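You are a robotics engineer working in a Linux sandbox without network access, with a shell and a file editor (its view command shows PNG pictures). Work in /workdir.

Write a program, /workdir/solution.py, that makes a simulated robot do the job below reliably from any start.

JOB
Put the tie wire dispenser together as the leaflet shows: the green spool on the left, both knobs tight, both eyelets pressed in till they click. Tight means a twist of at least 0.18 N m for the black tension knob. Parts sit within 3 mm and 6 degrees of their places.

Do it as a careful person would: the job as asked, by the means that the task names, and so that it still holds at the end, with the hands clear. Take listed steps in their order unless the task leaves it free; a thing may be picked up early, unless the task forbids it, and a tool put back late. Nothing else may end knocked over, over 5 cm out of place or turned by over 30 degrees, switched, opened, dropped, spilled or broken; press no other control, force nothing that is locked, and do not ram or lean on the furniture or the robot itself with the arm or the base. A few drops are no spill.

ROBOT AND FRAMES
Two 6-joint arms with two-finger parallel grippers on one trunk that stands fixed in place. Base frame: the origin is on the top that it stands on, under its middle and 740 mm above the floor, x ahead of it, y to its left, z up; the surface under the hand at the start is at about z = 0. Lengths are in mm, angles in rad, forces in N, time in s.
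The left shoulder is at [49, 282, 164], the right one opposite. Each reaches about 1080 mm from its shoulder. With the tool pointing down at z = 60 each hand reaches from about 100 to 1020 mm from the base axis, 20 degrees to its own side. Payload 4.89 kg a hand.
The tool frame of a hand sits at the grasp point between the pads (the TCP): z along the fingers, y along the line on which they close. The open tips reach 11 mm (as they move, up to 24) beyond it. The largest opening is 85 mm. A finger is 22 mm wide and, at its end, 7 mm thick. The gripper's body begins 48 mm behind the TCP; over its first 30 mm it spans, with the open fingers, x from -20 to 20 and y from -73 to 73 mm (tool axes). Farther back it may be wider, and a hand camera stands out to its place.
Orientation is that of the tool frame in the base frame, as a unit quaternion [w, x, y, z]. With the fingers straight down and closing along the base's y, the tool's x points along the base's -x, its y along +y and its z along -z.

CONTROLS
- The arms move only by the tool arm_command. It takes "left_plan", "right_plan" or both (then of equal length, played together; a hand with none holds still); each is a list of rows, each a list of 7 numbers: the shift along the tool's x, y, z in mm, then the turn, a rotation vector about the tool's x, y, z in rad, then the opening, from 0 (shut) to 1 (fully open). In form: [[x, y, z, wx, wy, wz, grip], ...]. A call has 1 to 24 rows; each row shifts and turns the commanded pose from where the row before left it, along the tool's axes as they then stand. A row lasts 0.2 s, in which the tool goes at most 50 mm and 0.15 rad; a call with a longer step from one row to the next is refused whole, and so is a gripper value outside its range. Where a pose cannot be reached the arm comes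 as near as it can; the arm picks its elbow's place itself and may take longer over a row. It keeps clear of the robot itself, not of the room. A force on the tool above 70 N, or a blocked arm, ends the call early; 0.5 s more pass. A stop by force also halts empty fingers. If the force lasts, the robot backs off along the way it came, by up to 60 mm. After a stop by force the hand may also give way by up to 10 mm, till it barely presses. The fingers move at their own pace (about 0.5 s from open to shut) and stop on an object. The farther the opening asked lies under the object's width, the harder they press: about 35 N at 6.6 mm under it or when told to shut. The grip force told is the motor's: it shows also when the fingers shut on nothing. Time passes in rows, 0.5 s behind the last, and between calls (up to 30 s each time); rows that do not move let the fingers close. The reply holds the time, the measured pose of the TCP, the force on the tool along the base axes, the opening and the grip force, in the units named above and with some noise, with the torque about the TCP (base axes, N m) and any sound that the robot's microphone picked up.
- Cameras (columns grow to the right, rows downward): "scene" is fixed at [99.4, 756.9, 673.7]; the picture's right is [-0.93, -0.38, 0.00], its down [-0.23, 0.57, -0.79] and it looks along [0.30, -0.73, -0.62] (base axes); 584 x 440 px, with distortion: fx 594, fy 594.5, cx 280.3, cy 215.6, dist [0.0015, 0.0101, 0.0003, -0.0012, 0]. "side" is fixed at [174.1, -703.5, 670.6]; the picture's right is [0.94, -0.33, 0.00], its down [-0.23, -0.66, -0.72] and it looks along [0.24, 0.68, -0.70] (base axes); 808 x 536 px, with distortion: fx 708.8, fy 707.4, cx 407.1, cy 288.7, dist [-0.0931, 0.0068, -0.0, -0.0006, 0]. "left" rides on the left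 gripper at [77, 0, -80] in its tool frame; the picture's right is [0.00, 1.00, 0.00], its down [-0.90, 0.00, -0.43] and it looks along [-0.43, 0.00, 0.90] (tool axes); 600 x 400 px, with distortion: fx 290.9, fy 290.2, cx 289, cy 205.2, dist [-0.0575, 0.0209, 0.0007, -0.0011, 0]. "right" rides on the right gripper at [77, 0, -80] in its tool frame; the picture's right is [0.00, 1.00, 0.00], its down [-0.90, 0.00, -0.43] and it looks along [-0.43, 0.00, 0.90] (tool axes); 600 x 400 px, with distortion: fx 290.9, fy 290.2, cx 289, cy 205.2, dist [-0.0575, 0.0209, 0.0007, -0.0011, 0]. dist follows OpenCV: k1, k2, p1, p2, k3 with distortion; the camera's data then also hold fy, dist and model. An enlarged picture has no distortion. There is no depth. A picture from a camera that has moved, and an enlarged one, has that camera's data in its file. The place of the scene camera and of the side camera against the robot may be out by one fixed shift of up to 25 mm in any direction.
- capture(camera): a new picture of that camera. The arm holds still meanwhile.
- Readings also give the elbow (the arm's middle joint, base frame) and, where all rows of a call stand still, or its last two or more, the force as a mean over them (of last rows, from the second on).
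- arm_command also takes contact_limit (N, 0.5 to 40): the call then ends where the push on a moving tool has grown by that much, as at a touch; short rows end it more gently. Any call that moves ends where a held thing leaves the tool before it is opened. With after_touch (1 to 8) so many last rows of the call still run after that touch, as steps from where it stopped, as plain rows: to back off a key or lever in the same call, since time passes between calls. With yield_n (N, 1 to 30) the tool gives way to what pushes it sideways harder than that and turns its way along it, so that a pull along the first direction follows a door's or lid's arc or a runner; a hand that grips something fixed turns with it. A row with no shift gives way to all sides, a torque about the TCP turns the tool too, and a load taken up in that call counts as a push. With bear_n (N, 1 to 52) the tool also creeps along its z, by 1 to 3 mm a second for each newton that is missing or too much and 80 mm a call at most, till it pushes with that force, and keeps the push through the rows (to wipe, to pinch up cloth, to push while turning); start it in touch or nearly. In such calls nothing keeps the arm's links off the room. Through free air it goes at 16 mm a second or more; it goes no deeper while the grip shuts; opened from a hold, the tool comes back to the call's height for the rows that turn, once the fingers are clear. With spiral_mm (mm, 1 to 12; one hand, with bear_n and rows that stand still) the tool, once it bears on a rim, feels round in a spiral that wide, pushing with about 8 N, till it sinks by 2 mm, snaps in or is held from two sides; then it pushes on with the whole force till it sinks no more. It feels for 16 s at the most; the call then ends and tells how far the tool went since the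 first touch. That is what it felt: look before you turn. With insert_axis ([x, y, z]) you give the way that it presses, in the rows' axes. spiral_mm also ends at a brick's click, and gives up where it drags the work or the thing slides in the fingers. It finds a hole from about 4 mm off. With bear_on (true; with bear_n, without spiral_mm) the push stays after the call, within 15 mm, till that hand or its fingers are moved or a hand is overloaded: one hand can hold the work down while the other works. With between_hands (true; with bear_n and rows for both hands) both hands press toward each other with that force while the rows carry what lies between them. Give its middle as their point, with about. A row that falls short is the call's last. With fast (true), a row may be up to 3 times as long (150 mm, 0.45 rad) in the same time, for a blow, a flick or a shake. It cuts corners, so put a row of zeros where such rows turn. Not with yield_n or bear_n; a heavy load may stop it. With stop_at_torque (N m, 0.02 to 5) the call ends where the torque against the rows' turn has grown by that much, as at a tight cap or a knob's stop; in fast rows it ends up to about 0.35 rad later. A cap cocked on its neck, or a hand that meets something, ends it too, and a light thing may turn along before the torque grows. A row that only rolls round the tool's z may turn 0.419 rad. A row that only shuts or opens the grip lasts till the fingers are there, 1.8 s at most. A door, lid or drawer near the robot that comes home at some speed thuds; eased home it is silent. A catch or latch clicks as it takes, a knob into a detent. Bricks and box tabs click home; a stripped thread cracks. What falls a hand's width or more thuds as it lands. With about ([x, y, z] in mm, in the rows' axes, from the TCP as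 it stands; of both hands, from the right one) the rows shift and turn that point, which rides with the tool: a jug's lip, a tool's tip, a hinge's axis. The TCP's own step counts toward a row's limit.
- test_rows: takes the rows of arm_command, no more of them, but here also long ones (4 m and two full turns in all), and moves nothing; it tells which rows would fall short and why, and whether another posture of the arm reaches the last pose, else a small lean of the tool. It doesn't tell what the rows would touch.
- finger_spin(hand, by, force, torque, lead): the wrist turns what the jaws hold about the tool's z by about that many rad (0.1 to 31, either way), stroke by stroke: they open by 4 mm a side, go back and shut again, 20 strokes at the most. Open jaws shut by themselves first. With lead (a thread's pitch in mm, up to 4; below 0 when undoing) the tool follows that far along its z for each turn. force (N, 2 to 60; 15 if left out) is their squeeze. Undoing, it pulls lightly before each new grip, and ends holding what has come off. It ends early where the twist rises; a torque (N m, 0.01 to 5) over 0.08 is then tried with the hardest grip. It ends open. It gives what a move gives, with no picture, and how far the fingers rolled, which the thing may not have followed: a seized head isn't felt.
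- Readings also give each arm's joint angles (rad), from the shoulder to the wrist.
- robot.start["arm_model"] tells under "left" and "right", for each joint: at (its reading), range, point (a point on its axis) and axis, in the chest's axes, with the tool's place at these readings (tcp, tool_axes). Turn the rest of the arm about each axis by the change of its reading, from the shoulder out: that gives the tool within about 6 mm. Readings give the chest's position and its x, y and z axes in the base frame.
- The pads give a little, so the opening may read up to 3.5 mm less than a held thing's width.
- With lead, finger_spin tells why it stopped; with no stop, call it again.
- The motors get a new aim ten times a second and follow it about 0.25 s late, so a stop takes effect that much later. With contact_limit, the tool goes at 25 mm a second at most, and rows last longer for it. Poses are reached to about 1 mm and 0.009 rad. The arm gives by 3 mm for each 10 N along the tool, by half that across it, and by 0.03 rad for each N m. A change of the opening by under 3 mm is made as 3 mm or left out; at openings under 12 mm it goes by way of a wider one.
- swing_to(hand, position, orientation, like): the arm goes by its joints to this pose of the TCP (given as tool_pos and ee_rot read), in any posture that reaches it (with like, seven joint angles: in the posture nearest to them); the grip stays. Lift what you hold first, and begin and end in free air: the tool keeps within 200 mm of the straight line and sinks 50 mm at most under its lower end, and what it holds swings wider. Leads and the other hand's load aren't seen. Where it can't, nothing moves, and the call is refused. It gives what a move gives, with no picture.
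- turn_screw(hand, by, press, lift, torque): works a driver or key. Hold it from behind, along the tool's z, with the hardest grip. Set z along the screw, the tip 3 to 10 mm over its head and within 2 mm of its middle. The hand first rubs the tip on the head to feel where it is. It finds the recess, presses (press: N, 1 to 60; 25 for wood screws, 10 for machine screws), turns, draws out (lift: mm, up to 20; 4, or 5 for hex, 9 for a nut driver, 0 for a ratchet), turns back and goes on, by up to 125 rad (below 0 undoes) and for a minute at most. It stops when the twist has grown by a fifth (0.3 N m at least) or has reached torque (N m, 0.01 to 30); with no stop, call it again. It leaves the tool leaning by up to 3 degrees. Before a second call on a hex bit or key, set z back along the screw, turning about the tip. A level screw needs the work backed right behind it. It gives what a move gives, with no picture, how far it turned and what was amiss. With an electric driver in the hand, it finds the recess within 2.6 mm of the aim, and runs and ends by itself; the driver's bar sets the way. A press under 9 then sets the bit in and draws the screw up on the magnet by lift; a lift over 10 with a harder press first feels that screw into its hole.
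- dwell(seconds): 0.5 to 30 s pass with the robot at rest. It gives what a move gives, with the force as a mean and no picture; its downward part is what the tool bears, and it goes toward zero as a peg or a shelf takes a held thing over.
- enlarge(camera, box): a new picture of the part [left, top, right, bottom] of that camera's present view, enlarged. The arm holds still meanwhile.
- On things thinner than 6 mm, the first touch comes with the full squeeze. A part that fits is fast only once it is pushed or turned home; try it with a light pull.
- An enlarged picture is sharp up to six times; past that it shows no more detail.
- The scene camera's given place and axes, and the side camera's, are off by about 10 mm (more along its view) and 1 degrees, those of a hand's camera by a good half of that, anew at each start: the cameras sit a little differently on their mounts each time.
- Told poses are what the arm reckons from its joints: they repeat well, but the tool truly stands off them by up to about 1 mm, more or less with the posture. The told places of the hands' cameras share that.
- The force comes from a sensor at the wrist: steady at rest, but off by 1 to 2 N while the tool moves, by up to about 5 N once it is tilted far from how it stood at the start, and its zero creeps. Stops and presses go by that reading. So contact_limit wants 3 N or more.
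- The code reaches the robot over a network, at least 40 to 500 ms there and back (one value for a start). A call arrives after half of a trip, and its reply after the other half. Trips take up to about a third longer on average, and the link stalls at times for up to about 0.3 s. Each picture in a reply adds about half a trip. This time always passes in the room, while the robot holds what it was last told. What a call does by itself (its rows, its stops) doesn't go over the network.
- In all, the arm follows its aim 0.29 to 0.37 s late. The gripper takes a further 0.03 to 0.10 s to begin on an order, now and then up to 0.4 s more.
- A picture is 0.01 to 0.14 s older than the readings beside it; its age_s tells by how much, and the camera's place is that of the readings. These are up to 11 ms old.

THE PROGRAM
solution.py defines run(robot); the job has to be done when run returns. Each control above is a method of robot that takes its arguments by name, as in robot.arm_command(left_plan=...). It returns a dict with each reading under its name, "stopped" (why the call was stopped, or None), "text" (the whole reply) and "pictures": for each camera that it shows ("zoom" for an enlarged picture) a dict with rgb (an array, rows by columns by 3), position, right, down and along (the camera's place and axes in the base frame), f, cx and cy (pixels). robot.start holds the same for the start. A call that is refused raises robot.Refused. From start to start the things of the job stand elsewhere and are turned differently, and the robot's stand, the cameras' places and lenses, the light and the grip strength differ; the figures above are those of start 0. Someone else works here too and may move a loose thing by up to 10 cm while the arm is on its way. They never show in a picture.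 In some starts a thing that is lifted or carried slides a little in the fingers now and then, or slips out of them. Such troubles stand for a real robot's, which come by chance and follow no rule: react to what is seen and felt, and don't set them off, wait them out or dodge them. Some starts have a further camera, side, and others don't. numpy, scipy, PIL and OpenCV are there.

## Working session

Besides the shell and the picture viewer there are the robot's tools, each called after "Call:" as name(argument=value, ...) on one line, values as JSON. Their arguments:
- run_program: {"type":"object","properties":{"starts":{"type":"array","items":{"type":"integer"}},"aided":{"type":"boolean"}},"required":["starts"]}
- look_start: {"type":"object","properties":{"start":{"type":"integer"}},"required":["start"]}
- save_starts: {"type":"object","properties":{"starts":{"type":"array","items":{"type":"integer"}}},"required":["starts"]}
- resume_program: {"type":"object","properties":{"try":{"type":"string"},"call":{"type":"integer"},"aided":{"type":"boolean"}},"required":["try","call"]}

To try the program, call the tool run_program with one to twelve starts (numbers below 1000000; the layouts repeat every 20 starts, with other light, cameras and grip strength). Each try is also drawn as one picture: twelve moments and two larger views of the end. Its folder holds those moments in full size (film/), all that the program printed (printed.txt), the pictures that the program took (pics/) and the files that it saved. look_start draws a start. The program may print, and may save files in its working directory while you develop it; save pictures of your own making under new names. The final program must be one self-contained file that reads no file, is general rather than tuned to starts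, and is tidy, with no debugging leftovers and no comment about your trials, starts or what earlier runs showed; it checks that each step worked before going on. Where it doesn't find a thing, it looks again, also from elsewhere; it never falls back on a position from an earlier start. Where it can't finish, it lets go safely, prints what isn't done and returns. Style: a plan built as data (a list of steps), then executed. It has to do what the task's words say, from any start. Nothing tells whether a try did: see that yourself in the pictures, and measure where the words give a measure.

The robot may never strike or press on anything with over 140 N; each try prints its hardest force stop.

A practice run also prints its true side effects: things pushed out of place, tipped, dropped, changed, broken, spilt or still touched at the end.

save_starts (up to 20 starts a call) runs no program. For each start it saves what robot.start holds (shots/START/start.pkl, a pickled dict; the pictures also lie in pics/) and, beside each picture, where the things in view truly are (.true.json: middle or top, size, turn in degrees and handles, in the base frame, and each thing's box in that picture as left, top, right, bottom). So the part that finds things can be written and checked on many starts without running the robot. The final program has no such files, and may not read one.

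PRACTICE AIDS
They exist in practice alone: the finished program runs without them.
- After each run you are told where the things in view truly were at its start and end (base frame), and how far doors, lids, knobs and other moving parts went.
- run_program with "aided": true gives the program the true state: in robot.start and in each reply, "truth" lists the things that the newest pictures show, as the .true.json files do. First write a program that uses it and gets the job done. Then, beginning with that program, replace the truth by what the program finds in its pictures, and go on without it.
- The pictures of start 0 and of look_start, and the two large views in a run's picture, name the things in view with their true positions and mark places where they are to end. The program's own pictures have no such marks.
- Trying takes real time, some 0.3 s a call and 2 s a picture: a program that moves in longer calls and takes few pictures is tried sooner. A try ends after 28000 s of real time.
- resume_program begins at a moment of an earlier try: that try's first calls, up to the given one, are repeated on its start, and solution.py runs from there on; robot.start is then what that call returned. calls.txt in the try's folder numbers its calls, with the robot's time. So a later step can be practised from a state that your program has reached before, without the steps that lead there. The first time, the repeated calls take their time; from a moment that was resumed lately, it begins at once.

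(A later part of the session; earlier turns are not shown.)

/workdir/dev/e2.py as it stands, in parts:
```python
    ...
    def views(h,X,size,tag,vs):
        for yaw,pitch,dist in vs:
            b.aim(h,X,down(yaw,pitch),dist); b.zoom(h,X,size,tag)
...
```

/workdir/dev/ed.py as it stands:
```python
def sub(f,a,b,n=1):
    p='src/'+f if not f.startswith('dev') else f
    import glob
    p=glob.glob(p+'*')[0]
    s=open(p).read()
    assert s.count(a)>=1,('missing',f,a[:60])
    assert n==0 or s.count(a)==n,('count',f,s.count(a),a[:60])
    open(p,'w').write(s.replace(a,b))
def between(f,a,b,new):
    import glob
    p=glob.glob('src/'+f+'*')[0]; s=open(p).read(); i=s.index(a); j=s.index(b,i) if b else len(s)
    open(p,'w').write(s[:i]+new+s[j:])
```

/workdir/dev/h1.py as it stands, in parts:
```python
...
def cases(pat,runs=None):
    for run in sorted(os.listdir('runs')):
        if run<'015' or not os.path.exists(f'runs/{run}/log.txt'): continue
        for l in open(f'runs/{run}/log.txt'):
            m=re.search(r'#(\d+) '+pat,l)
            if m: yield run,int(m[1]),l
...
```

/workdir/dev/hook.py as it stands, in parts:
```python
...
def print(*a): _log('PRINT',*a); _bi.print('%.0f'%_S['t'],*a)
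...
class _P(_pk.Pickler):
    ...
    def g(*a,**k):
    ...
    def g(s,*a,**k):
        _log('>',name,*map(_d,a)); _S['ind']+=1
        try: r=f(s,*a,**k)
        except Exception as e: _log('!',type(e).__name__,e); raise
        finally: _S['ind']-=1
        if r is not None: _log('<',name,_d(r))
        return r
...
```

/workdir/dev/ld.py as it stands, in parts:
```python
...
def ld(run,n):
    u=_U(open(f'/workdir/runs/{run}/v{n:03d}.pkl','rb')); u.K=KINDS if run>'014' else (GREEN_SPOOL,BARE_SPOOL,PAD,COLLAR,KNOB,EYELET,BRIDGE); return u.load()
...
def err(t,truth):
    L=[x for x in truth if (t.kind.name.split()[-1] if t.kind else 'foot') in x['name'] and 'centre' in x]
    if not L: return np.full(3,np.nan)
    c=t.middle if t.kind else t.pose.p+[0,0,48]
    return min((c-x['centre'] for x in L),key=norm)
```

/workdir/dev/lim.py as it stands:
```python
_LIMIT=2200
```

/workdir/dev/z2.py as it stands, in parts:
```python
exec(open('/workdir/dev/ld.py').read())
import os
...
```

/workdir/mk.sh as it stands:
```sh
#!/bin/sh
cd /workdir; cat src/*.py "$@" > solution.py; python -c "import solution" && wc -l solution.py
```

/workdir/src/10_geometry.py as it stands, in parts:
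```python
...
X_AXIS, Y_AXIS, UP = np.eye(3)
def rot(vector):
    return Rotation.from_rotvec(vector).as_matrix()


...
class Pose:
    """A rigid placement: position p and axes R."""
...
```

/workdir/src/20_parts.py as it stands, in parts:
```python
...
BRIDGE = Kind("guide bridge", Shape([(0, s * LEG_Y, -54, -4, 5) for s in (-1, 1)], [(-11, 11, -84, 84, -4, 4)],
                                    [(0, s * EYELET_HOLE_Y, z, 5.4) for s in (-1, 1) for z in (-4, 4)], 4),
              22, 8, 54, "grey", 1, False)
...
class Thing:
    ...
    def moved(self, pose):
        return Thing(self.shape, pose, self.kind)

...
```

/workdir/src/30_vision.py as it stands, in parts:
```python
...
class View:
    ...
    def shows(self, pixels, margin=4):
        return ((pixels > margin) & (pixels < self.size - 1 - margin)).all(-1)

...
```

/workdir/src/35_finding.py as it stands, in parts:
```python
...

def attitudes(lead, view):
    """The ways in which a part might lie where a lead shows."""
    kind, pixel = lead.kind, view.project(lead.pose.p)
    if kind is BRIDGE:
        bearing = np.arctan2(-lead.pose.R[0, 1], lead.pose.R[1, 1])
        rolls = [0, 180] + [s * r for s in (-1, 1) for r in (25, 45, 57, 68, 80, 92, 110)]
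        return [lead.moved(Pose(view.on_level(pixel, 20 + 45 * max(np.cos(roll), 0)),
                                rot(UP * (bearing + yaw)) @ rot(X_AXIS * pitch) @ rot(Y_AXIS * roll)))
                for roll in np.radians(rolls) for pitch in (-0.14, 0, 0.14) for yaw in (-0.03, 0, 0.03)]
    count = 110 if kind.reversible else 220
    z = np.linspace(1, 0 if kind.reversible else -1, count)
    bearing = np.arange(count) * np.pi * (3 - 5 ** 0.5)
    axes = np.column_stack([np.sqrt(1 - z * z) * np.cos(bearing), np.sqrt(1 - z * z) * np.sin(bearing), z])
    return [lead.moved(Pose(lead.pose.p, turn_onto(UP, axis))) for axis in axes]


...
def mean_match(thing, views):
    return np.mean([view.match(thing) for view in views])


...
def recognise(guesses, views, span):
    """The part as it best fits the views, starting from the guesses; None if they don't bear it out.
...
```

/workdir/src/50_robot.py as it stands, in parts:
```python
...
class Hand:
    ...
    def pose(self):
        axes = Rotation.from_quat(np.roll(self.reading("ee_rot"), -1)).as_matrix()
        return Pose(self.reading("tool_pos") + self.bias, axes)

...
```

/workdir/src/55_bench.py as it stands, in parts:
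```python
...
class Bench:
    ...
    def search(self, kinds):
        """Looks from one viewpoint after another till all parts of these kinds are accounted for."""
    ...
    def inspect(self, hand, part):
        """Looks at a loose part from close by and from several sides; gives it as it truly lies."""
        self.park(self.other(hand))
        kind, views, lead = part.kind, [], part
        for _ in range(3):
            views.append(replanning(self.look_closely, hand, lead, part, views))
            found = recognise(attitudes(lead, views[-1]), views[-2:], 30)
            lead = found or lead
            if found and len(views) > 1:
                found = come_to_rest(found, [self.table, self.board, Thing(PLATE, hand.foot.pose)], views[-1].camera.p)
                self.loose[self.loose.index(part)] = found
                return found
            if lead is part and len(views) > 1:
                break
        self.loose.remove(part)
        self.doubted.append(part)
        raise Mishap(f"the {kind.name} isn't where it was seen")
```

```bash
cd /workdir && cat src/45_planning.py
```

```text
# ---------------------------------------------------------------------------
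# Choosing grips and poses
# ---------------------------------------------------------------------------
MAX_LEAN = np.radians(62)       # of the tool from straight down
APPROACH = 60.0                 # from where the hand takes its last look to where it grips
YAWS = np.arange(24) * np.pi / 12
NEXT_FACE = {"bottom": "side", "side": "top"}


@dataclass(frozen=True, eq=False)
class Grip:
    """A way to hold a part: from which face, tilted by how much about the closing line, and the part in the tool."""
    face: str
    tilt: float
    width: float
    held: Pose
    cost: float

    def tool(self, part_pose):
        return part_pose @ self.held.inverse()


@dataclass(eq=False)
class Goal:
    """Poses, any of which will do for a part; how high over them it comes free, and how far it may be dropped."""
    poses: list
    entry: float
    drop: float
    roll: float = None      # of the wrist, if one is wished


OTHER_HAND, ELSEWHERE = Goal([], 0, 0), Goal([], 0, 0)


@dataclass(eq=False)
class Placing:
    """A pose chosen from a goal, and how high over it the part is let go."""
    pose: Pose
    drop: float
    cost: float


@dataclass(eq=False)
class Pick:
    """How a hand takes a part, and where it brings it."""
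    hand: object
    part: Thing
    grip: Grip
    opening: float
    goal: Goal
    cost: float


def grips_across(face, frame, width, height, tilt, sideways, depths, cost=0.0):
    """Grips, the best first, on a body whose height runs along the frame's z and whose width along its y."""
    axes = downward(0, tilt).T
    touching = np.linspace(-height / 2, height / 2, 41)[:, None] * axes[:, 2]
    errors = np.array([(0.7, 0, 0), (-0.7, 0, 0), (0, 0, 0.7)])[:, None]
    grips = []
    for x, depth in itertools.product(sideways, depths):
        points = touching + [x, 0, -depth] + errors
        on_pad = (np.abs(points[..., 0]) < PAD_HALF) & (points[..., 2] < 0) & (points[..., 2] > -PAD_LENGTH)
        cover = on_pad.mean(1).min() * height
        if cover > max(3.8, 0.3 * height):
            reach = depth + cover * abs(np.cos(tilt)) / 2
            thinness = max(0, 1 - cover / min(0.8 * height, 26)) + 0.4 * max(0, 1 - reach / 6)
            grips.append(Grip(face, tilt, width, Pose([x, 0, tip(width) - depth], axes) @ frame.inverse(),
                              cost + 3 * thinness + 0.02 * abs(x) + 0.005 * depth))
    return sorted(grips, key=lambda grip: grip.cost)


@lru_cache(None)
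def grip_families(kind, fine=False):
    """All grips on a kind of part, grouped by how the part is turned in the tool; if fine, those in between too."""
    if kind is BRIDGE:
        faces = [("top", 0, 22, 8), ("side", 1, 8, 22), ("side", -1, 8, 22), ("bottom", 2, 22, 8)]
        families = [grips_across(face, Pose([0, station, 0], rot(Y_AXIS * quarters * np.pi / 2) @ rot(UP * np.pi / 2)),
                                 width, height, tilt, [0], (8, 6, 4, 2.5, 1, -1), (station / 40) ** 2)
                    for face, quarters, width, height in faces for station in (0, -25, 25, -45, 45)
                    for tilt in np.radians([0, -20, 20, -40, 40])]
    else:
        flush = kind.height / 2 - 1.5
        sideways = (0, -4, 4, -6.5, 6.5, -8.5, 8.5) + (-10, 10) * fine
        depths = [0, -1, -2, -3] + [-4, -5] * fine
        families = [grips_across("top", Pose(), kind.width, kind.height, np.radians(degrees),
                                 sideways if degrees else [0],
                                 (12, 7, 2, -4, -9) if kind.shape is SPOOL else
                                 flush + np.array(depths + [1.5, 3, 5] if degrees else depths))
                    for degrees in np.arange(-165, 181, 7.5 if fine else 15)
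                    if abs(degrees) <= 90 or not kind.reversible]
    return [family for family in families if family]


def same_placements(part, skew=0.0):
    """Poses that the part's symmetry makes one and the same; for a round part, a choice of them turned by skew."""
    if part.kind is BRIDGE:
        return [part.pose @ Pose(R=rot(UP * yaw)) for yaw in (0, np.pi)]
    axis = part.pose.z
    bearing = np.arctan2(axis[1], axis[0]) if axis[2] < 0.995 else 0
    axes = turn_onto(UP, axis) @ rot(UP * (bearing + skew))
    flips = (0, np.pi) if part.kind.reversible else (0,)
    return [Pose(part.pose.p, axes @ rot(Y_AXIS * flip) @ rot(UP * yaw)) for flip in flips for yaw in YAWS]


def awkwardness(arm, tool, roll=0.0):
    """A cost for how the arm stands at this pose; infinite where it can't."""
    lean = np.arccos(np.clip(-tool.z[2], -1, 1))
    q = arm.joints(tool) if lean < MAX_LEAN else None
    if q is None:
        return np.inf
    cramped = 8 * max(0, q[2] - 2.65) + 6 * max(0, 0.9 - q[2]) + 3 * max(0, abs(q[0]) - 1.1)
    return 1.5 * lean ** 2 + 0.08 * (q[5] - roll) ** 2 + cramped


def cheapest(options, work_out):
    """The cheapest result of work_out over (least cost, *arguments) options, trying as few as it can."""
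    best = None
    for least, *arguments in sorted(options, key=lambda option: option[0]):
        if least > (best.cost - 0.05 if best else 1e3):
            break
        result = work_out(least, *arguments)
        if result and (best is None or result.cost < best.cost):
            best = result
    return best


def plan_placing(space, grip, goal):
    """The best way to bring a part, so held, straight down to the goal; None if there is none."""
    def slack(pose, rise):
        tool = grip.tool(pose).shifted(UP * rise)
        return min(space.slack(tool, opening) for opening in (grip.width, grip.width + 14))

    def work_out(cost, pose):
        if any(slack(pose, rise) < 0 for rise in np.linspace(goal.drop, goal.entry + 30, 4)):
            return None
        return Placing(pose, goal.drop, cost + 0.15 * max(0, 6 - slack(pose, goal.drop + 6)))

    weight = 1 if goal.roll is None else 5
    best = cheapest([(weight * awkwardness(space.arm, grip.tool(pose), goal.roll or 0), pose) for pose in goal.poses],
                    work_out)
    while best and best.drop > 0 and slack(best.pose, max(best.drop - 3, 0)) >= 0:
        best.drop = max(best.drop - 3, 0)
    return best


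def fingertip_gaps(space, tools, openings, spread):
    """For each pose of the tool, the least gap of its fingertips if they come down that far off to any side."""
    tips = np.vstack([shape.points[shape.points[:, 2] > tip(opening) - 7]
                      for opening in openings for shape in [fingers(round(opening))]])
    points = np.array([tool.world(tips) for tool in tools])[:, None]
    points = points + spread * np.array([X_AXIS, -X_AXIS, Y_AXIS, -Y_AXIS])[:, None]
    return np.min([thing.distance(points, 5).min((1, 2)) for thing in space.things
                   if thing.distance(tools[0].p[None], 90)[0] < 90] + [np.full(len(tools), 5)], axis=0)


def clear_grips(space, part, family):
    """Grips of a family for which there is room, the best first, with the opening to come in with and the cost."""
    tools = [grip.tool(part.pose) for grip in family]
    if space.slack(tools[0].shifted(-tools[0].z * 20), family[0].width, None, 0.05) < -12:
        return
    options, failures = [], 0
    for play, spread, cost in ((18, 5, 0), (14, 1.5, 0.8), (8, 0.5, 2)):
        opening = family[0].width + play
        gaps = fingertip_gaps(space, tools, (family[0].width, opening), spread)
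        options += [(grip.cost + cost, grip, tool, opening)
                    for grip, tool, gap in zip(family, tools, gaps) if gap >= FINGER_MARGIN]
    for cost, grip, tool, opening in sorted(options, key=lambda option: option[0]):
        if (min(body.gap(part, 3) for body in hand_at(tool, opening)) > 2.5 and space.slack(tool, grip.width) >= 0
                and all(space.slack(tool.shifted(-tool.z * back), opening) >= 0 for back in (0, 20, 40, APPROACH))
                and space.slack(tool.shifted(UP * 40), grip.width) >= 0):
            yield grip, opening, cost
        elif (failures := failures + 1) == 6:
            return


def plan_pick(spaces, part, goals_for):
    """The best way for one of the hands to take the part; None if there is none.

    spaces gives each hand's space and cost; goals_for(grip) where a grip could bring the part, and at what cost.
    """
    @lru_cache(None)
    def can_reach(hand, grip, goal):
        if goal is OTHER_HAND:
            return passing_grip(grip)
        return goal is ELSEWHERE or plan_placing(spaces[hand][0], grip, goal)

    def work_out(least, hand, family, pose, goal):
        for grip, opening, cost in itertools.islice(clear_grips(spaces[hand][0], part.moved(pose), family), 8):
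            if can_reach(hand, grip, goal):
                return Pick(hand, part.moved(pose), grip, opening, goal, least - family[0].cost + cost)
        return None

    def options(fine, skew):
        for family, pose in itertools.product(grip_families(part.kind, fine), same_placements(part, skew)):
            for hand, (space, hand_cost) in spaces.items():
                least = hand_cost + family[0].cost + awkwardness(space.arm, family[0].tool(pose))
                yield from ((least + cost, hand, family, pose, goal) for goal, cost in goals_for(family[0]))

    searches = ((False, 0), (True, 0), (True, 0.09), (True, -0.09))
    return next(filter(None, (cheapest(options(*search), work_out) for search in searches)), None)


def lies_open(space, part):
    """Whether the hand could come at a round part, so placed, from within 45 degrees of its axis."""
    axis = part.pose.z
    for axis in (axis, -axis) if part.kind.reversible else (axis,):
        yaw, lean = np.arctan2(axis[1], axis[0]), np.clip(angle(axis, UP) - np.pi / 4, 0, MAX_LEAN)
        for axes in (downward(yaw, lean), downward(yaw + np.pi, -lean)):
            tool = Pose(part.pose.p, axes)
            if all(space.slack(tool.shifted(-tool.z * back), part.kind.width) > 5 for back in (50, APPROACH + 30)):
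                return True
    return False


def passing_grip(giving):
    """The grip in which the other hand can take the bridge over, with the bridge in that hand; None if none."""
    giver = hand_at(giving.held.inverse(), giving.width + 12)
    options = []
    for family in grip_families(BRIDGE):
        if family[0].tilt == 0 and family[0].face == NEXT_FACE.get(giving.face):
            for yaw in (0, np.pi):
                grip = replace(family[0], held=family[0].held @ Pose(R=rot(UP * yaw)))
                tool = grip.held.inverse()
                if all(a.gap(b, 8) > 6 for back in (0, 30) for opening in (grip.width, grip.width + 18)
                       for a in hand_at(tool.shifted(-tool.z * back), opening) for b in giver):
                    options.append(grip)
    return min(options, key=lambda grip: grip.cost, default=None)


def plan_passing(giver_space, taker_space, giving, taking):
    """A pose in the air at which both hands can hold the bridge; None if there is none."""
    level = turn_onto(unit(giving.held.inverse().z + taking.held.inverse().z), -UP)
    poses = [Pose([x, y, 250], rot(UP * yaw) @ level) for x in (300, 370) for y in (-150, 0, 150) for yaw in YAWS]

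    def work_out(least, pose):
        given, taken = giving.tool(pose), taking.tool(pose)
        load = part_at(BRIDGE, giving.held)
        giver_balls = giver_space.arm.chain(giver_space.arm.joints(given))[1]
        shared = Space(taker_space.arm, taker_space.things, giver_balls)
        if all(giver_space.slack(given.shifted(-given.z * back), 40, load) >= TRAVEL_SLACK
               and shared.slack(taken.shifted(-taken.z * back), 40) >= 5 for back in (0, APPROACH + 20)):
            return Placing(pose, 0, least)
        return None

    def cost(pose):
        """Lowest where each hand comes from its own side."""
        return sum(awkwardness(space.arm, grip.tool(pose)) + 2 * space.arm.side * grip.tool(pose).z[1]
                   for space, grip in ((giver_space, giving), (taker_space, taking)))

    return cheapest([(cost(pose), pose) for pose in poses], work_out)


def aimed(point, distance, axes):
    """The pose of the tool, with these axes, whose camera looks at the point from that distance."""
    return Pose(point - axes @ (CAMERA.p + CAMERA.z * distance), axes)


def plan_look(space, present, target, distance, earlier):
    """A nearby pose from which the camera sees the target, and from another side than in the earlier views."""
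    def work_out(cost, tool):
        eye = tool.world(CAMERA.p)
        if space.slack(tool, MAX_OPENING) < TRAVEL_SLACK:
            return None
        hidden = np.any([thing.hides(target.points, eye, -2) for thing in space.things], axis=0).mean()
        return Placing(tool, 0, cost + 8 * hidden)

    point, now = target.pose.p, space.arm.joints(present, 0.1)
    options = []
    for yaw, pitch, farther in itertools.product(YAWS[::2], (-0.25, 0, 0.25, CAMERA_PITCH, 0.7), (0, 90)):
        tool = aimed(point, distance + farther, downward(yaw, pitch))
        q = space.arm.joints(tool)
        parallax = min([angle(tool.R @ CAMERA.z, point - view.camera.p) for view in earlier] + [0.58])
        if q is not None and parallax > 0.2:
            options.append((np.abs(q - (q if now is None else now)).sum() + awkwardness(space.arm, tool)
                            + farther / 30 + 25 * (0.58 - parallax), tool))
    best = cheapest(options, work_out)
    return best and best.pose
```

```bash
cd /workdir && cat > /tmp/e.py <<'EOF'
exec(open('dev/ed.py').read())
sub('35','''def attitudes(lead, view):
    """The ways in which a part might lie where a lead shows."""''','''def attitudes(lead, view, spread=1):
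    """The ways in which a part might lie where a lead shows; a bridge's bearing within so many steps of the lead's."""''')
sub('35','''                                rot(UP * (bearing + yaw)) @ rot(X_AXIS * pitch) @ rot(Y_AXIS * roll)))
                for roll in np.radians(rolls) for pitch in (-0.14, 0, 0.14) for yaw in (-0.03, 0, 0.03)]''','''                                rot(UP * (bearing + 0.03 * step)) @ rot(X_AXIS * pitch) @ rot(Y_AXIS * roll)))
                for roll in np.radians(rolls) for pitch in (-0.14, 0, 0.14) for step in range(-spread, spread + 1)]''')
sub('55','''            found = recognise(attitudes(lead, views[-1]), views[-2:], 30)
''','''            found = recognise(attitudes(lead, views[-1]), views[-2:], 30)
            if not found and kind is BRIDGE:
                found = recognise(attitudes(lead, views[-1], 15), views[-2:], 30)
''')
EOF
python /tmp/e.py; cat > dev/x3.py <<'EOF'
exec(open('/workdir/dev/ld.py').read())
for run in ('033_start13','033_start1012','033_start7','027_start1012'):
    L=open(f'runs/{run}/log.txt').read().split('\n'); lead=None
    for i,l in enumerate(L):
        m=re.search(r'> inspect \w+ <guide bridge \[ *([\d.-]+) +([\d.-]+) +([\d.-]+) *\]',l)
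        if m: p=np.array(m.groups(),float); ind=l.index('>'); lead=1; continue
        if lead and ('< inspect' in l or '! Mishap' in l): lead=None
        m=re.search(r'#(\d+) recognise <guide bridge.*-> None',l)
        if lead and m:
            name,a,k,r,tr=ld(run,int(m.group(1))); g=a[0][4]; t0=time.time()
            lead_=g.moved(Pose(p,g.pose.R)); f=recognise(attitudes(lead_,a[1][-1],15),a[1],30)
            print(run,m.group(1),len(a[1]),f and (f.pose.p,f.pose.z,round(np.degrees(np.arctan2(-f.pose.R[0,1],f.pose.R[1,1])),1),round(mean_match(f,a[1]),2),err(f,tr)),round(time.time()-t0,1))
EOF
python dev/x3.py
```

```text
033_start13 047 1 (array([273.58, -19.75,  83.29]), array([0., 0., 1.]), np.float64(-7.8), np.float64(0.83), array([-0.42,  0.25, -0.71])) 5.3
033_start13 048 2 (array([273.62, -20.06,  84.11]), array([-0.,  0.,  1.]), np.float64(-7.8), np.float64(0.79), array([-0.38, -0.06,  0.11])) 10.8
033_start13 077 1 (array([273.63, -20.57,  84.67]), array([0., 0., 1.]), np.float64(-7.9), np.float64(0.77), array([-0.37, -0.57,  0.67])) 5.0
033_start13 078 2 (array([273.63, -20.4 ,  84.18]), array([-0.,  0.,  1.]), np.float64(-7.9), np.float64(0.76), array([-0.37, -0.4 ,  0.18])) 11.2
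033_start13 107 1 (array([273.7 , -20.72,  84.57]), array([0., 0., 1.]), np.float64(-7.9), np.float64(0.78), array([-0.3 , -0.72,  0.57])) 5.2
033_start13 108 2 (array([273.69, -20.5 ,  84.05]), array([0., 0., 1.]), np.float64(-7.8), np.float64(0.76), array([-0.31, -0.5 ,  0.05])) 10.6
033_start13 137 1 (array([273.63, -20.62,  84.41]), array([0., 0., 1.]), np.float64(-7.9), np.float64(0.78), array([-0.37, -0.62,  0.41])) 5.0
033_start13 138 2 (array([273.73, -20.44,  84.03]), array([-0.,  0.,  1.]), np.float64(-7.8), np.float64(0.76), array([-0.27, -0.44,  0.03])) 10.9
033_start13 167 1 (array([273.75, -20.53,  84.97]), array([0., 0., 1.]), np.float64(-7.9), np.float64(0.77), array([-0.25, -0.53,  0.97])) 5.0
033_start13 168 2 (array([273.73, -20.32,  84.2 ]), array([-0., -0.,  1.]), np.float64(-7.8), np.float64(0.76), array([-0.27, -0.32,  0.2 ])) 10.8
033_start13 197 1 (array([273.8 , -20.79,  84.77]), array([0., 0., 1.]), np.float64(-7.9), np.float64(0.76), array([-0.2 , -0.79,  0.77])) 5.2
033_start13 198 2 (array([273.76, -20.53,  84.06]), array([-0.,  0.,  1.]), np.float64(-7.8), np.float64(0.75), array([-0.24, -0.53,  0.06])) 10.9
033_start13 227 1 (array([273.62, -20.79,  85.16]), array([0., 0., 1.]), np.float64(-7.9), np.float64(0.77), array([-0.38, -0.79,  1.16])) 5.3
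033_start13 228 2 (array([273.68, -20.42,  84.26]), array([-0., -0.,  1.]), np.float64(-7.8), np.float64(0.76), array([-0.32, -0.42,  0.26])) 10.9
033_start13 244 1 (array([274.26, -20.81,  83.9 ]), array([-0.,  0.,  1.]), np.float64(6.0), np.float64(0.79), array([-0.74,  0.19, -0.1 ])) 5.4
033_start1012 047 1 (array([ 466.3 , -216.7 ,   33.94]), array([-0.36,  0.84,  0.41]), np.float64(112.2), np.float64(0.68), array([ 1.35,  1.33, -6.24])) 4.9
033_start1012 054 1 (array([324.15,  80.94,  86.83]), array([ 0., -0.,  1.]), np.float64(-7.6), np.float64(0.7), array([0.15, 0.94, 2.83])) 5.0
033_start1012 056 1 None 5.5
033_start1012 061 1 (array([323.95,  78.82,  83.74]), array([-0.,  0.,  1.]), np.float64(6.9), np.float64(0.72), array([-0.05, -0.18, -0.26])) 4.9
033_start1012 062 2 (array([324.03,  78.57,  83.66]), array([-0.,  0.,  1.]), np.float64(6.9), np.float64(0.76), array([ 0.03, -0.43, -0.34])) 11.1
033_start1012 093 1 (array([350.28,  69.95,  50.79]), array([-0.54,  0.02,  0.84]), np.float64(4.1), np.float64(0.6), array([ 39.85,  -9.66, -29.2 ])) 5.5
033_start1012 120 1 None 5.2
033_start1012 121 2 None 10.5
033_start1012 130 2 None 11.9
033_start7 040 2 None 7.4
033_start7 047 1 (array([323.12,  30.56,  83.31]), array([ 0., -0.,  1.]), np.float64(-7.1), np.float64(0.87), array([-0.88,  0.56, -0.69])) 5.0
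033_start7 054 1 (array([322.59,  29.33,  82.87]), array([ 0., -0.,  1.]), np.float64(7.0), np.float64(0.86), array([-1.41,  0.33, -1.13])) 5.1
027_start1012 082 1 (array([ 466.73, -203.47,   39.12]), array([-0.04,  0.91,  0.42]), np.float64(92.5), np.float64(0.82), array([-0.18,  0.84, -1.34])) 4.8
027_start1012 083 2 (array([ 466.94, -203.81,   39.03]), array([-0.04,  0.91,  0.42]), np.float64(92.6), np.float64(0.73), array([ 0.04,  0.49, -1.39])) 10.0
```

```bash
cd /workdir && ./mk.sh dev/hook.py dev/lim.py && awk 'length>120{print FILENAME": "FNR}' src/*.py
```

```text
2144 solution.py
```

Call:
run_program(starts=[500,501,502,503,504,505,506,507,508,509,510,511], aided=true)

```text
start 500: the program ran to its end; ended at 783 s after 526 calls; force stops 0; side effects: none; picture: runs/034_start500/film.png
truly, at the start (base frame, mm): wire guide bridge middle [441.0, -330.0, 43.0], turned 173.0 degrees; cork brake pad middle [343.0, 210.0, 19.0], turned 18.0 degrees; green wire spool middle [469.0, 384.0, 39.0], turned 143.0 degrees; blue thrust collar middle [206.0, 305.0, 13.0], turned -90.0 degrees; cork brake pad middle [315.0, 297.0, 19.0], turned -16.0 degrees; bare wire spool middle [424.0, 212.0, 39.0], turned -23.0 degrees; blue thrust collar middle [267.0, 133.0, 20.0], turned 63.0 degrees; black tension knob middle [189.0, -202.0, 8.0], turned -110.0 degrees; white guide eyelet middle [413.0, -256.0, 23.0], turned -95.0 degrees; black tension knob middle [205.0, -318.0, 14.0], turned 121.0 degrees; white guide eyelet middle [323.0, -277.0, 23.0], turned 83.0 degrees; tie wire leaflet middle [633.0, 64.0, 133.0], turned -92.0 degrees; red dispenser foot middle [375.0, 30.0, 62.0], turned -90.0 degrees; tie wire work board middle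 [365.0, 30.0, 14.0], turned -90.0 degrees
truly, at the end (base frame, mm): wire guide bridge middle [332.0, 31.0, 59.0], turned -90.0 degrees; cork brake pad middle [401.0, 78.0, 34.0], turned 27.0 degrees; green wire spool middle [402.0, 78.0, 64.0], turned 98.0 degrees; blue thrust collar middle [402.0, 78.0, 95.0], turned -106.0 degrees; cork brake pad middle [402.0, -18.0, 34.0], turned -61.0 degrees; bare wire spool middle [402.0, -18.0, 64.0], turned -53.0 degrees; blue thrust collar middle [402.0, -18.0, 95.0], turned 32.0 degrees; black tension knob middle [401.0, -18.0, 109.0], turned 28.0 degrees; white guide eyelet middle [333.0, 79.0, 90.0], turned -160.0 degrees; black tension knob middle [402.0, 78.0, 109.0], turned -122.0 degrees; white guide eyelet middle [332.0, -17.0, 90.0], turned 127.0 degrees
261 right thrust collar: the fingers missed the thrust collar
271 right thrust collar: the thrust collar isn't where it was seen
783 The dispenser is put together.

start 501: the program ran to its end; ended at 717 s after 472 calls; force stops 0; side effects: none; picture: runs/034_start501/film.png
truly, at the start (base frame, mm): wire guide bridge middle [514.0, -344.0, 29.0], turned 72.0 degrees; cork brake pad middle [205.0, 300.0, 14.0], turned 60.0 degrees; green wire spool middle [496.0, 434.0, 39.0], turned -180.0 degrees; blue thrust collar middle [194.0, 170.0, 6.0], turned -32.0 degrees; cork brake pad middle [232.0, 35.0, 19.0], turned -111.0 degrees; bare wire spool middle [466.0, 230.0, 39.0], turned -70.0 degrees; blue thrust collar middle [344.0, 410.0, 20.0], turned -69.0 degrees; black tension knob middle [262.0, -189.0, 22.0], turned -34.0 degrees; white guide eyelet middle [312.0, -131.0, 23.0], turned 66.0 degrees; black tension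 knob middle [294.0, -266.0, 22.0], turned 151.0 degrees; white guide eyelet middle [407.0, -295.0, 23.0], turned 77.0 degrees; tie wire leaflet middle [642.0, 74.0, 133.0], turned -90.0 degrees; red dispenser foot middle [375.0, 30.0, 62.0], turned -90.0 degrees; tie wire work board middle [365.0, 30.0, 14.0], turned -90.0 degrees; orange work t-shirt middle [354.0, 608.0, 40.0], its own corners (two of the hem, then the upper outer ends) [[357.0, 726.0, 7.0], [365.0, 590.0, 1.0], [247.0, 707.0, 5.0], [420.0, 687.0, 1.0]], the middle of its top edge [334.0, 479.0, 10.0], 13% lying open
truly, at the end (base frame, mm): wire guide bridge middle [333.0, 30.0, 59.0], turned 90.0 degrees; cork brake pad middle [403.0, 78.0, 34.0], turned 56.0 degrees; green wire spool middle [402.0, 78.0, 64.0], turned 135.0 degrees; blue thrust collar middle [402.0, 78.0, 95.0], turned -62.0 degrees; cork brake pad middle [402.0, -18.0, 34.0], turned -119.0 degrees; bare wire spool middle [403.0, -18.0, 64.0], turned -100.0 degrees; blue thrust collar middle [402.0, -18.0, 95.0], turned -146.0 degrees; black tension knob middle [402.0, -18.0, 109.0], turned 100.0 degrees; white guide eyelet middle [333.0, -18.0, 90.0], turned 81.0 degrees; black tension knob middle [402.0, 78.0, 109.0], turned -28.0 degrees; white guide eyelet middle [333.0, 78.0, 90.0], turned 120.0 degrees
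90 left brake pad: the fingers missed the brake pad
101 left brake pad: the brake pad isn't where it was seen
716 The dispenser is put together.

start 502: the program ran to its end; ended at 921 s after 523 calls; force stops 0; side effects: none; picture: runs/034_start502/film.png
truly, at the start (base frame, mm): wire guide bridge middle [435.0, -401.0, 27.0], turned -34.0 degrees; cork brake pad middle [192.0, 336.0, 19.0], turned 50.0 degrees; green wire spool middle [412.0, 284.0, 39.0], turned -14.0 degrees; blue thrust collar middle [314.0, 87.0, 20.0], turned 110.0 degrees; cork brake pad middle [303.0, 257.0, 19.0], turned -10.0 degrees; bare wire spool middle [422.0, 105.0, 39.0], turned -56.0 degrees; blue thrust collar middle [136.0, 211.0, 6.0], turned -145.0 degrees; black tension knob middle [137.0, -285.0, 8.0], turned 13.0 degrees; white guide eyelet middle [257.0, -265.0, 23.0], turned 123.0 degrees; black tension knob middle [180.0, -361.0, 22.0], turned -53.0 degrees; white guide eyelet middle [290.0, -416.0, 23.0], turned 143.0 degrees; tie wire leaflet middle [591.0, -89.0, 133.0], turned -89.0 degrees; red dispenser foot middle [325.0, -70.0, 62.0], turned -90.0 degrees
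truly, at the end (base frame, mm): wire guide bridge middle [283.0, -70.0, 59.0], turned -90.0 degrees; cork brake pad middle [352.0, -21.0, 34.0], turned 82.0 degrees; green wire spool middle [352.0, -22.0, 64.0], turned -60.0 degrees; blue thrust collar middle [352.0, -118.0, 95.0], turned 96.0 degrees; cork brake pad middle [351.0, -118.0, 34.0], turned -59.0 degrees; bare wire spool middle [352.0, -118.0, 64.0], turned -71.0 degrees; blue thrust collar middle [352.0, -22.0, 95.0], turned -160.0 degrees; black tension knob middle [352.0, -118.0, 109.0], turned 160.0 degrees; white guide eyelet middle [283.0, -118.0, 90.0], turned 152.0 degrees; black tension knob middle [352.0, -22.0, 109.0], turned -142.0 degrees; white guide eyelet middle [283.0, -22.0, 90.0], turned -171.0 degrees
921 The dispenser is put together.

start 503: the program ran to its end; ended at 720 s after 474 calls; force stops 0; side effects: none; picture: runs/034_start503/film.png
truly, at the start (base frame, mm): wire guide bridge middle [304.0, -325.0, 43.0], turned 3.0 degrees; cork brake pad middle [122.0, 246.0, 5.0], turned 140.0 degrees; green wire spool middle [376.0, 421.0, 39.0], turned 89.0 degrees; blue thrust collar middle [314.0, 450.0, 20.0], turned 60.0 degrees; cork brake pad middle [191.0, 170.0, 19.0], turned 31.0 degrees; bare wire spool middle [426.0, 232.0, 39.0], turned -96.0 degrees; blue thrust collar middle [185.0, 262.0, 20.0], turned -53.0 degrees; black tension knob middle [195.0, -111.0, 22.0], turned 28.0 degrees; white guide eyelet middle [243.0, -89.0, 23.0], turned 53.0 degrees; black tension knob middle [156.0, -221.0, 15.0], turned -155.0 degrees; white guide eyelet middle [274.0, -220.0, 23.0], turned 10.0 degrees; tie wire leaflet middle [591.0, 6.0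, 133.0], turned -87.0 degrees; red dispenser foot middle [325.0, 80.0, 62.0], turned -90.0 degrees; tie wire work board middle [315.0, 80.0, 14.0], turned -90.0 degrees
truly, at the end (base frame, mm): wire guide bridge middle [283.0, 80.0, 59.0], turned 90.0 degrees; cork brake pad middle [352.0, 32.0, 34.0], turned 135.0 degrees; green wire spool middle [353.0, 128.0, 64.0], turned 28.0 degrees; blue thrust collar middle [352.0, 32.0, 95.0], turned -17.0 degrees; cork brake pad middle [353.0, 128.0, 34.0], turned 30.0 degrees; bare wire spool middle [352.0, 32.0, 64.0], turned -111.0 degrees; blue thrust collar middle [353.0, 128.0, 95.0], turned -38.0 degrees; black tension knob middle [352.0, 32.0, 109.0], turned 162.0 degrees; white guide eyelet middle [283.0, 32.0, 90.0], turned 53.0 degrees; black tension knob middle [352.0, 128.0, 109.0], turned -121.0 degrees; white guide eyelet middle [283.0, 128.0, 90.0], turned 55.0 degrees
720 The dispenser is put together.

start 504: the program ran to its end; ended at 979 s after 524 calls; force stops 0; side effects: none; picture: runs/034_start504/film.png
truly, at the start (base frame, mm): wire guide bridge middle [426.0, -353.0, 30.0], turned -145.0 degrees; cork brake pad middle [178.0, 291.0, 19.0], turned 144.0 degrees; green wire spool middle [444.0, 298.0, 39.0], turned -131.0 degrees; blue thrust collar middle [176.0, 232.0, 20.0], turned -21.0 degrees; cork brake pad middle [189.0, 374.0, 19.0], turned -153.0 degrees; bare wire spool middle [389.0, 129.0, 39.0], turned 104.0 degrees; blue thrust collar middle [260.0, 325.0, 20.0], turned -168.0 degrees; black tension knob middle [213.0, -278.0, 22.0], turned -22.0 degrees; white guide eyelet middle [302.0, -220.0, 23.0], turned 35.0 degrees; black tension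 knob middle [215.0, -367.0, 22.0], turned -48.0 degrees; white guide eyelet middle [306.0, -407.0, 23.0], turned 144.0 degrees; tie wire leaflet middle [597.0, 92.0, 133.0], turned -91.0 degrees
truly, at the end (base frame, mm): wire guide bridge middle [283.0, -20.0, 59.0], turned 90.0 degrees; cork brake pad middle [352.0, -68.0, 34.0], turned 127.0 degrees; green wire spool middle [353.0, 28.0, 64.0], turned -159.0 degrees; blue thrust collar middle [352.0, 28.0, 95.0], turned -29.0 degrees; cork brake pad middle [352.0, 28.0, 34.0], turned 15.0 degrees; bare wire spool middle [352.0, -68.0, 64.0], turned 84.0 degrees; blue thrust collar middle [352.0, -68.0, 95.0], turned 144.0 degrees; black tension knob middle [352.0, 28.0, 109.0], turned 135.0 degrees; white guide eyelet middle [283.0, -68.0, 90.0], turned 64.0 degrees; black tension knob middle [352.0, -68.0, 109.0], turned 121.0 degrees; white guide eyelet middle [283.0, 28.0, 90.0], turned -139.0 degrees
979 The dispenser is put together.

start 505: the program ran to its end; ended at 763 s after 477 calls; force stops 0; side effects: none; picture: runs/034_start505/film.png
truly, at the start (base frame, mm): wire guide bridge middle [396.0, -366.0, 23.0], turned 146.0 degrees; cork brake pad middle [349.0, 408.0, 19.0], turned 177.0 degrees; green wire spool middle [506.0, 369.0, 39.0], turned 161.0 degrees; blue thrust collar middle [305.0, 222.0, 20.0], turned 115.0 degrees; cork brake pad middle [250.0, 412.0, 19.0], turned 77.0 degrees; bare wire spool middle [418.0, 230.0, 39.0], turned -87.0 degrees; blue thrust collar middle [219.0, 276.0, 20.0], turned 179.0 degrees; black tension knob middle [224.0, -268.0, 22.0], turned 159.0 degrees; white guide eyelet middle [385.0, -191.0, 23.0], turned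 39.0 degrees; black tension knob middle [280.0, -300.0, 22.0], turned -90.0 degrees; white guide eyelet middle [375.0, -290.0, 24.0], turned -90.0 degrees; tie wire leaflet middle [640.0, -33.0, 133.0], turned -92.0 degrees; red dispenser foot middle [375.0, 30.0, 62.0], turned -90.0 degrees; tie wire work board middle [365.0, 30.0, 14.0], turned -90.0 degrees; orange work t-shirt middle [354.0, 608.0, 40.0], its own corners (two of the hem, then the upper outer ends) [[357.0, 726.0, 7.0], [365.0, 590.0, 1.0], [247.0, 707.0, 5.0], [420.0, 687.0, 1.0]], the middle of its top edge [334.0, 479.0, 10.0], 13% lying open
truly, at the end (base frame, mm): wire guide bridge middle [333.0, 30.0, 59.0], turned 90.0 degrees; cork brake pad middle [402.0, 78.0, 34.0], turned 114.0 degrees; green wire spool middle [402.0, 78.0, 64.0], turned 116.0 degrees; blue thrust collar middle [402.0, -18.0, 95.0], turned 87.0 degrees; cork brake pad middle [402.0, -19.0, 34.0], turned 31.0 degrees; bare wire spool middle [402.0, -19.0, 64.0], turned -118.0 degrees; blue thrust collar middle [402.0, 78.0, 95.0], turned -177.0 degrees; black tension knob middle [401.0, -18.0, 109.0], turned -51.0 degrees; white guide eyelet middle [332.0, -18.0, 90.0], turned 69.0 degrees; black tension knob middle [402.0, 78.0, 109.0], turned 91.0 degrees; white guide eyelet middle [333.0, 78.0, 90.0], turned -45.0 degrees
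762 The dispenser is put together.

start 506: the program ran to its end; ended at 813 s after 482 calls; force stops 0; side effects: none; picture: runs/034_start506/film.png
truly, at the start (base frame, mm): wire guide bridge middle [391.0, -324.0, 43.0], turned -72.0 degrees; cork brake pad middle [155.0, 354.0, 14.0], turned -55.0 degrees; green wire spool middle [404.0, 421.0, 39.0], turned 113.0 degrees; blue thrust collar middle [219.0, 209.0, 20.0], turned -99.0 degrees; cork brake pad middle [288.0, 261.0, 19.0], turned 24.0 degrees; bare wire spool middle [451.0, 217.0, 39.0], turned -104.0 degrees; blue thrust collar middle [258.0, 410.0, 20.0], turned -88.0 degrees; black tension knob middle [192.0, -221.0, 22.0], turned -34.0 degrees; white guide eyelet middle [308.0, -150.0, 23.0], turned -74.0 degrees; black tension knob middle [155.0, -305.0, 14.0], turned -123.0 degrees; white guide eyelet middle [300.0, -241.0, 23.0], turned 111.0 degrees; tie wire leaflet middle [590.0, -47.0, 133.0], turned -87.0 degrees; red dispenser foot middle [325.0, 30.0, 62.0], turned -90.0 degrees; tie wire work board middle [315.0, 30.0, 14.0], turned -90.0 degrees; orange work t-shirt middle [304.0, 608.0, 40.0], its own corners (two of the hem, then the upper outer ends) [[307.0, 726.0, 7.0], [315.0, 590.0, 1.0], [197.0, 707.0, 5.0], [370.0, 687.0, 1.0]], the middle of its top edge [284.0, 479.0, 10.0], 13% lying open
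truly, at the end (base frame, mm): wire guide bridge middle [283.0, 30.0, 59.0], turned 90.0 degrees; cork brake pad middle [351.0, -18.0, 34.0], turned -107.0 degrees; green wire spool middle [352.0, 78.0, 64.0], turned 52.0 degrees; blue thrust collar middle [352.0, -18.0, 95.0], turned -115.0 degrees; cork brake pad middle [352.0, 78.0, 34.0], turned -8.0 degrees; bare wire spool middle [351.0, -19.0, 64.0], turned -135.0 degrees; blue thrust collar middle [352.0, 78.0, 95.0], turned -119.0 degrees; black tension knob middle [351.0, -18.0, 109.0], turned 111.0 degrees; white guide eyelet middle [282.0, -18.0, 90.0], turned -59.0 degrees; black tension knob middle [352.0, 78.0, 109.0], turned 56.0 degrees; white guide eyelet middle [283.0, 78.0, 90.0], turned 144.0 degrees
812 The dispenser is put together.

start 507: the program ran to its end; ended at 744 s after 492 calls; force stops 0; side effects: none; picture: runs/034_start507/film.png
truly, at the start (base frame, mm): wire guide bridge middle [291.0, -416.0, 16.0], turned -33.0 degrees; cork brake pad middle [271.0, 103.0, 19.0], turned 2.0 degrees; green wire spool middle [430.0, 388.0, 39.0], turned -15.0 degrees; blue thrust collar middle [183.0, 353.0, 6.0], turned -26.0 degrees; cork brake pad middle [317.0, 254.0, 19.0], turned -136.0 degrees; bare wire spool middle [425.0, 248.0, 39.0], turned 47.0 degrees; blue thrust collar middle [218.0, 293.0, 20.0], turned 161.0 degrees; black tension knob middle [250.0, -170.0, 22.0], turned 144.0 degrees; white guide eyelet middle [346.0, -186.0, 23.0], turned 39.0 degrees; black tension knob middle [224.0, -260.0, 22.0], turned 135.0 degrees; white guide eyelet middle [375.0, -290.0, 24.0], turned -90.0 degrees; tie wire leaflet middle [651.0, 6.0, 133.0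], turned -89.0 degrees; red dispenser foot middle [375.0, 30.0, 62.0], turned -90.0 degrees; tie wire work board middle [365.0, 30.0, 14.0], turned -90.0 degrees
truly, at the end (base frame, mm): wire guide bridge middle [333.0, 30.0, 59.0], turned -90.0 degrees; cork brake pad middle [402.0, 78.0, 34.0], turned -16.0 degrees; green wire spool middle [402.0, 78.0, 64.0], turned -59.0 degrees; blue thrust collar middle [402.0, 78.0, 95.0], turned 150.0 degrees; cork brake pad middle [402.0, -18.0, 34.0], turned 180.0 degrees; bare wire spool middle [402.0, -19.0, 64.0], turned 2.0 degrees; blue thrust collar middle [402.0, -19.0, 95.0], turned 146.0 degrees; black tension knob middle [402.0, -18.0, 109.0], turned -82.0 degrees; white guide eyelet middle [333.0, 78.0, 90.0], turned 173.0 degrees; black tension knob middle [402.0, 78.0, 109.0], turned -55.0 degrees; white guide eyelet middle [333.0, -18.0, 90.0], turned -46.0 degrees
744 The dispenser is put together.

start 508: the program ran to its end; ended at 769 s after 520 calls; force stops 0; side effects: none; picture: runs/034_start508/film.png
truly, at the start (base frame, mm): wire guide bridge middle [486.0, -330.0, 22.0], turned 2.0 degrees; cork brake pad middle [259.0, 114.0, 19.0], turned -128.0 degrees; green wire spool middle [494.0, 367.0, 39.0], turned 176.0 degrees; blue thrust collar middle [270.0, 221.0, 20.0], turned 75.0 degrees; cork brake pad middle [342.0, 167.0, 19.0], turned -33.0 degrees; bare wire spool middle [413.0, 180.0, 39.0], turned 176.0 degrees; blue thrust collar middle [337.0, 408.0, 20.0], turned 108.0 degrees; black tension knob middle [243.0, -193.0, 22.0], turned 82.0 degrees; white guide eyelet middle [366.0, -117.0, 23.0], turned 120.0 degrees; black tension knob middle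 [186.0, -239.0, 8.0], turned -57.0 degrees; white guide eyelet middle [315.0, -297.0, 23.0], turned -79.0 degrees; tie wire leaflet middle [629.0, 48.0, 133.0], turned -90.0 degrees; red dispenser foot middle [375.0, 30.0, 62.0], turned -90.0 degrees; tie wire work board middle [365.0, 30.0, 14.0], turned -90.0 degrees
truly, at the end (base frame, mm): wire guide bridge middle [333.0, 30.0, 59.0], turned -90.0 degrees; cork brake pad middle [402.0, 78.0, 34.0], turned -137.0 degrees; green wire spool middle [402.0, 78.0, 64.0], turned 133.0 degrees; blue thrust collar middle [402.0, 78.0, 95.0], turned 60.0 degrees; cork brake pad middle [402.0, -18.0, 34.0], turned 41.0 degrees; bare wire spool middle [402.0, -18.0, 64.0], turned 146.0 degrees; blue thrust collar middle [402.0, -18.0, 95.0], turned 30.0 degrees; black tension knob middle [402.0, -18.0, 109.0], turned -140.0 degrees; white guide eyelet middle [333.0, 78.0, 90.0], turned 135.0 degrees; black tension knob middle [402.0, 78.0, 109.0], turned 81.0 degrees; white guide eyelet middle [333.0, -18.0, 90.0], turned -33.0 degrees
150 green spool on the left: the green spool has been moved
161 green spool on the left: the green spool isn't where it was seen
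768 The dispenser is put together.

start 509: the program ran to its end; ended at 737 s after 497 calls; force stops 0; side effects: none; picture: runs/034_start509/film.png
truly, at the start (base frame, mm): wire guide bridge middle [465.0, -310.0, 30.0], turned -135.0 degrees; cork brake pad middle [199.0, 351.0, 12.0], turned 114.0 degrees; green wire spool middle [566.0, 396.0, 28.0], turned 93.0 degrees; blue thrust collar middle [287.0, 414.0, 20.0], turned -139.0 degrees; cork brake pad middle [186.0, 212.0, 5.0], turned 22.0 degrees; bare wire spool middle [431.0, 190.0, 39.0], turned 88.0 degrees; blue thrust collar middle [309.0, 294.0, 20.0], turned 113.0 degrees; black tension knob middle [191.0, -201.0, 8.0], turned 159.0 degrees; white guide eyelet middle [337.0, -185.0, 23.0], turned -178.0 degrees; black tension knob middle [248.0, -235.0, 22.0], turned 165.0 degrees; white guide eyelet middle [329.0, -361.0, 23.0], turned -92.0 degrees; tie wire leaflet middle [634.0, 12.0, 133.0], turned -91.0 degrees; red dispenser foot middle [375.0, 30.0, 62.0], turned -90.0 degrees; tie wire work board middle [365.0, 30.0, 14.0], turned -90.0 degrees; orange work t-shirt middle [354.0, 608.0, 40.0], its own corners (two of the hem, then the upper outer ends) [[357.0, 726.0, 7.0], [365.0, 590.0, 1.0], [247.0, 707.0, 5.0], [420.0, 687.0, 1.0]], the middle of its top edge [334.0, 479.0, 10.0], 13% lying open
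truly, at the end (base frame, mm): wire guide bridge middle [333.0, 31.0, 59.0], turned 90.0 degrees; cork brake pad middle [402.0, -18.0, 34.0], turned 98.0 degrees; green wire spool middle [402.0, 78.0, 64.0], turned -131.0 degrees; blue thrust collar middle [402.0, -18.0, 95.0], turned 145.0 degrees; cork brake pad middle [402.0, 78.0, 34.0], turned 11.0 degrees; bare wire spool middle [402.0, -18.0, 64.0], turned 58.0 degrees; blue thrust collar middle [402.0, 78.0, 95.0], turned 79.0 degrees; black tension knob middle [402.0, 78.0, 109.0], turned -20.0 degrees; white guide eyelet middle [333.0, 79.0, 90.0], turned -148.0 degrees; black tension knob middle [402.0, -18.0, 109.0], turned -46.0 degrees; white guide eyelet middle [333.0, -17.0, 90.0], turned -31.0 degrees
85 left brake pad: the brake pad has been moved
97 left brake pad: the brake pad isn't where it was seen
737 The dispenser is put together.

start 510: the program ran to its end; ended at 807 s after 553 calls; force stops 0; side effects: none; picture: runs/034_start510/film.png
truly, at the start (base frame, mm): wire guide bridge middle [446.0, -184.0, 43.0], turned -53.0 degrees; cork brake pad middle [197.0, 325.0, 12.0], turned -153.0 degrees; green wire spool middle [472.0, 398.0, 39.0], turned -73.0 degrees; blue thrust collar middle [293.0, 430.0, 20.0], turned 87.0 degrees; cork brake pad middle [288.0, 338.0, 19.0], turned 117.0 degrees; bare wire spool middle [495.0, 209.0, 39.0], turned -114.0 degrees; blue thrust collar middle [248.0, 263.0, 20.0], turned -64.0 degrees; black tension knob middle [262.0, -179.0, 22.0], turned -54.0 degrees; white guide eyelet middle [354.0, -162.0, 23.0], turned -77.0 degrees; black tension knob middle [196.0, -317.0, 8.0], turned 168.0 degrees; white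 guide eyelet middle [397.0, -328.0, 23.0], turned 93.0 degrees; tie wire leaflet middle [645.0, 30.0, 133.0], turned -90.0 degrees; red dispenser foot middle [375.0, 30.0, 62.0], turned -90.0 degrees; tie wire work board middle [365.0, 30.0, 14.0], turned -90.0 degrees; orange work t-shirt middle [354.0, 608.0, 40.0], its own corners (two of the hem, then the upper outer ends) [[357.0, 726.0, 7.0], [365.0, 590.0, 1.0], [247.0, 707.0, 5.0], [420.0, 687.0, 1.0]], the middle of its top edge [334.0, 479.0, 10.0], 13% lying open
truly, at the end (base frame, mm): wire guide bridge middle [333.0, 30.0, 59.0], turned 90.0 degrees; cork brake pad middle [402.0, -18.0, 34.0], turned 154.0 degrees; green wire spool middle [402.0, 78.0, 64.0], turned -119.0 degrees; blue thrust collar middle [402.0, 78.0, 95.0], turned 114.0 degrees; cork brake pad middle [402.0, 78.0, 34.0], turned 75.0 degrees; bare wire spool middle [402.0, -19.0, 64.0], turned -166.0 degrees; blue thrust collar middle [402.0, -18.0, 95.0], turned -92.0 degrees; black tension knob middle [402.0, 78.0, 109.0], turned 94.0 degrees; white guide eyelet middle [333.0, 78.0, 90.0], turned -47.0 degrees; black tension knob middle [402.0, -18.0, 109.0], turned -28.0 degrees; white guide eyelet middle [333.0, -18.0, 90.0], turned 123.0 degrees
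212 bare spool on the right: the bare spool is no longer in the left hand
325 right thrust collar: the fingers missed the thrust collar
335 right thrust collar: the thrust collar isn't where it was seen
807 The dispenser is put together.

start 511: the program ran to its end; ended at 803 s after 492 calls; force stops 0; side effects: none; picture: runs/034_start511/film.png
truly, at the start (base frame, mm): wire guide bridge middle [453.0, -336.0, 30.0], turned -155.0 degrees; cork brake pad middle [178.0, 376.0, 5.0], turned 175.0 degrees; green wire spool middle [443.0, 437.0, 39.0], turned -100.0 degrees; blue thrust collar middle [199.0, 120.0, 12.0], turned 100.0 degrees; cork brake pad middle [262.0, 26.0, 19.0], turned -61.0 degrees; bare wire spool middle [450.0, 240.0, 39.0], turned -90.0 degrees; blue thrust collar middle [170.0, 307.0, 6.0], turned -111.0 degrees; black tension knob middle [246.0, -182.0, 22.0], turned 123.0 degrees; white guide eyelet middle [376.0, -179.0, 23.0], turned -96.0 degrees; black tension knob middle [202.0, -312.0, 11.0], turned -106.0 degrees; white guide eyelet middle [407.0, -230.0, 23.0], turned -123.0 degrees; tie wire leaflet middle [647.0, 40.0, 133.0], turned -88.0 degrees; red dispenser foot middle [375.0, 30.0, 62.0], turned -90.0 degrees; tie wire work board middle [365.0, 30.0, 14.0], turned -90.0 degrees
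truly, at the end (base frame, mm): wire guide bridge middle [333.0, 30.0, 59.0], turned -90.0 degrees; cork brake pad middle [403.0, -18.0, 34.0], turned 149.0 degrees; green wire spool middle [402.0, 77.0, 64.0], turned -159.0 degrees; blue thrust collar middle [402.0, 78.0, 95.0], turned 133.0 degrees; cork brake pad middle [402.0, 77.0, 34.0], turned -61.0 degrees; bare wire spool middle [402.0, -19.0, 64.0], turned -135.0 degrees; blue thrust collar middle [402.0, -18.0, 95.0], turned -112.0 degrees; black tension knob middle [402.0, -18.0, 109.0], turned -101.0 degrees; white guide eyelet middle [333.0, 78.0, 90.0], turned -65.0 degrees; black tension knob middle [402.0, 78.0, 109.0], turned 11.0 degrees; white guide eyelet middle [333.0, -18.0, 90.0], turned -63.0 degrees
802 The dispenser is put together.
```

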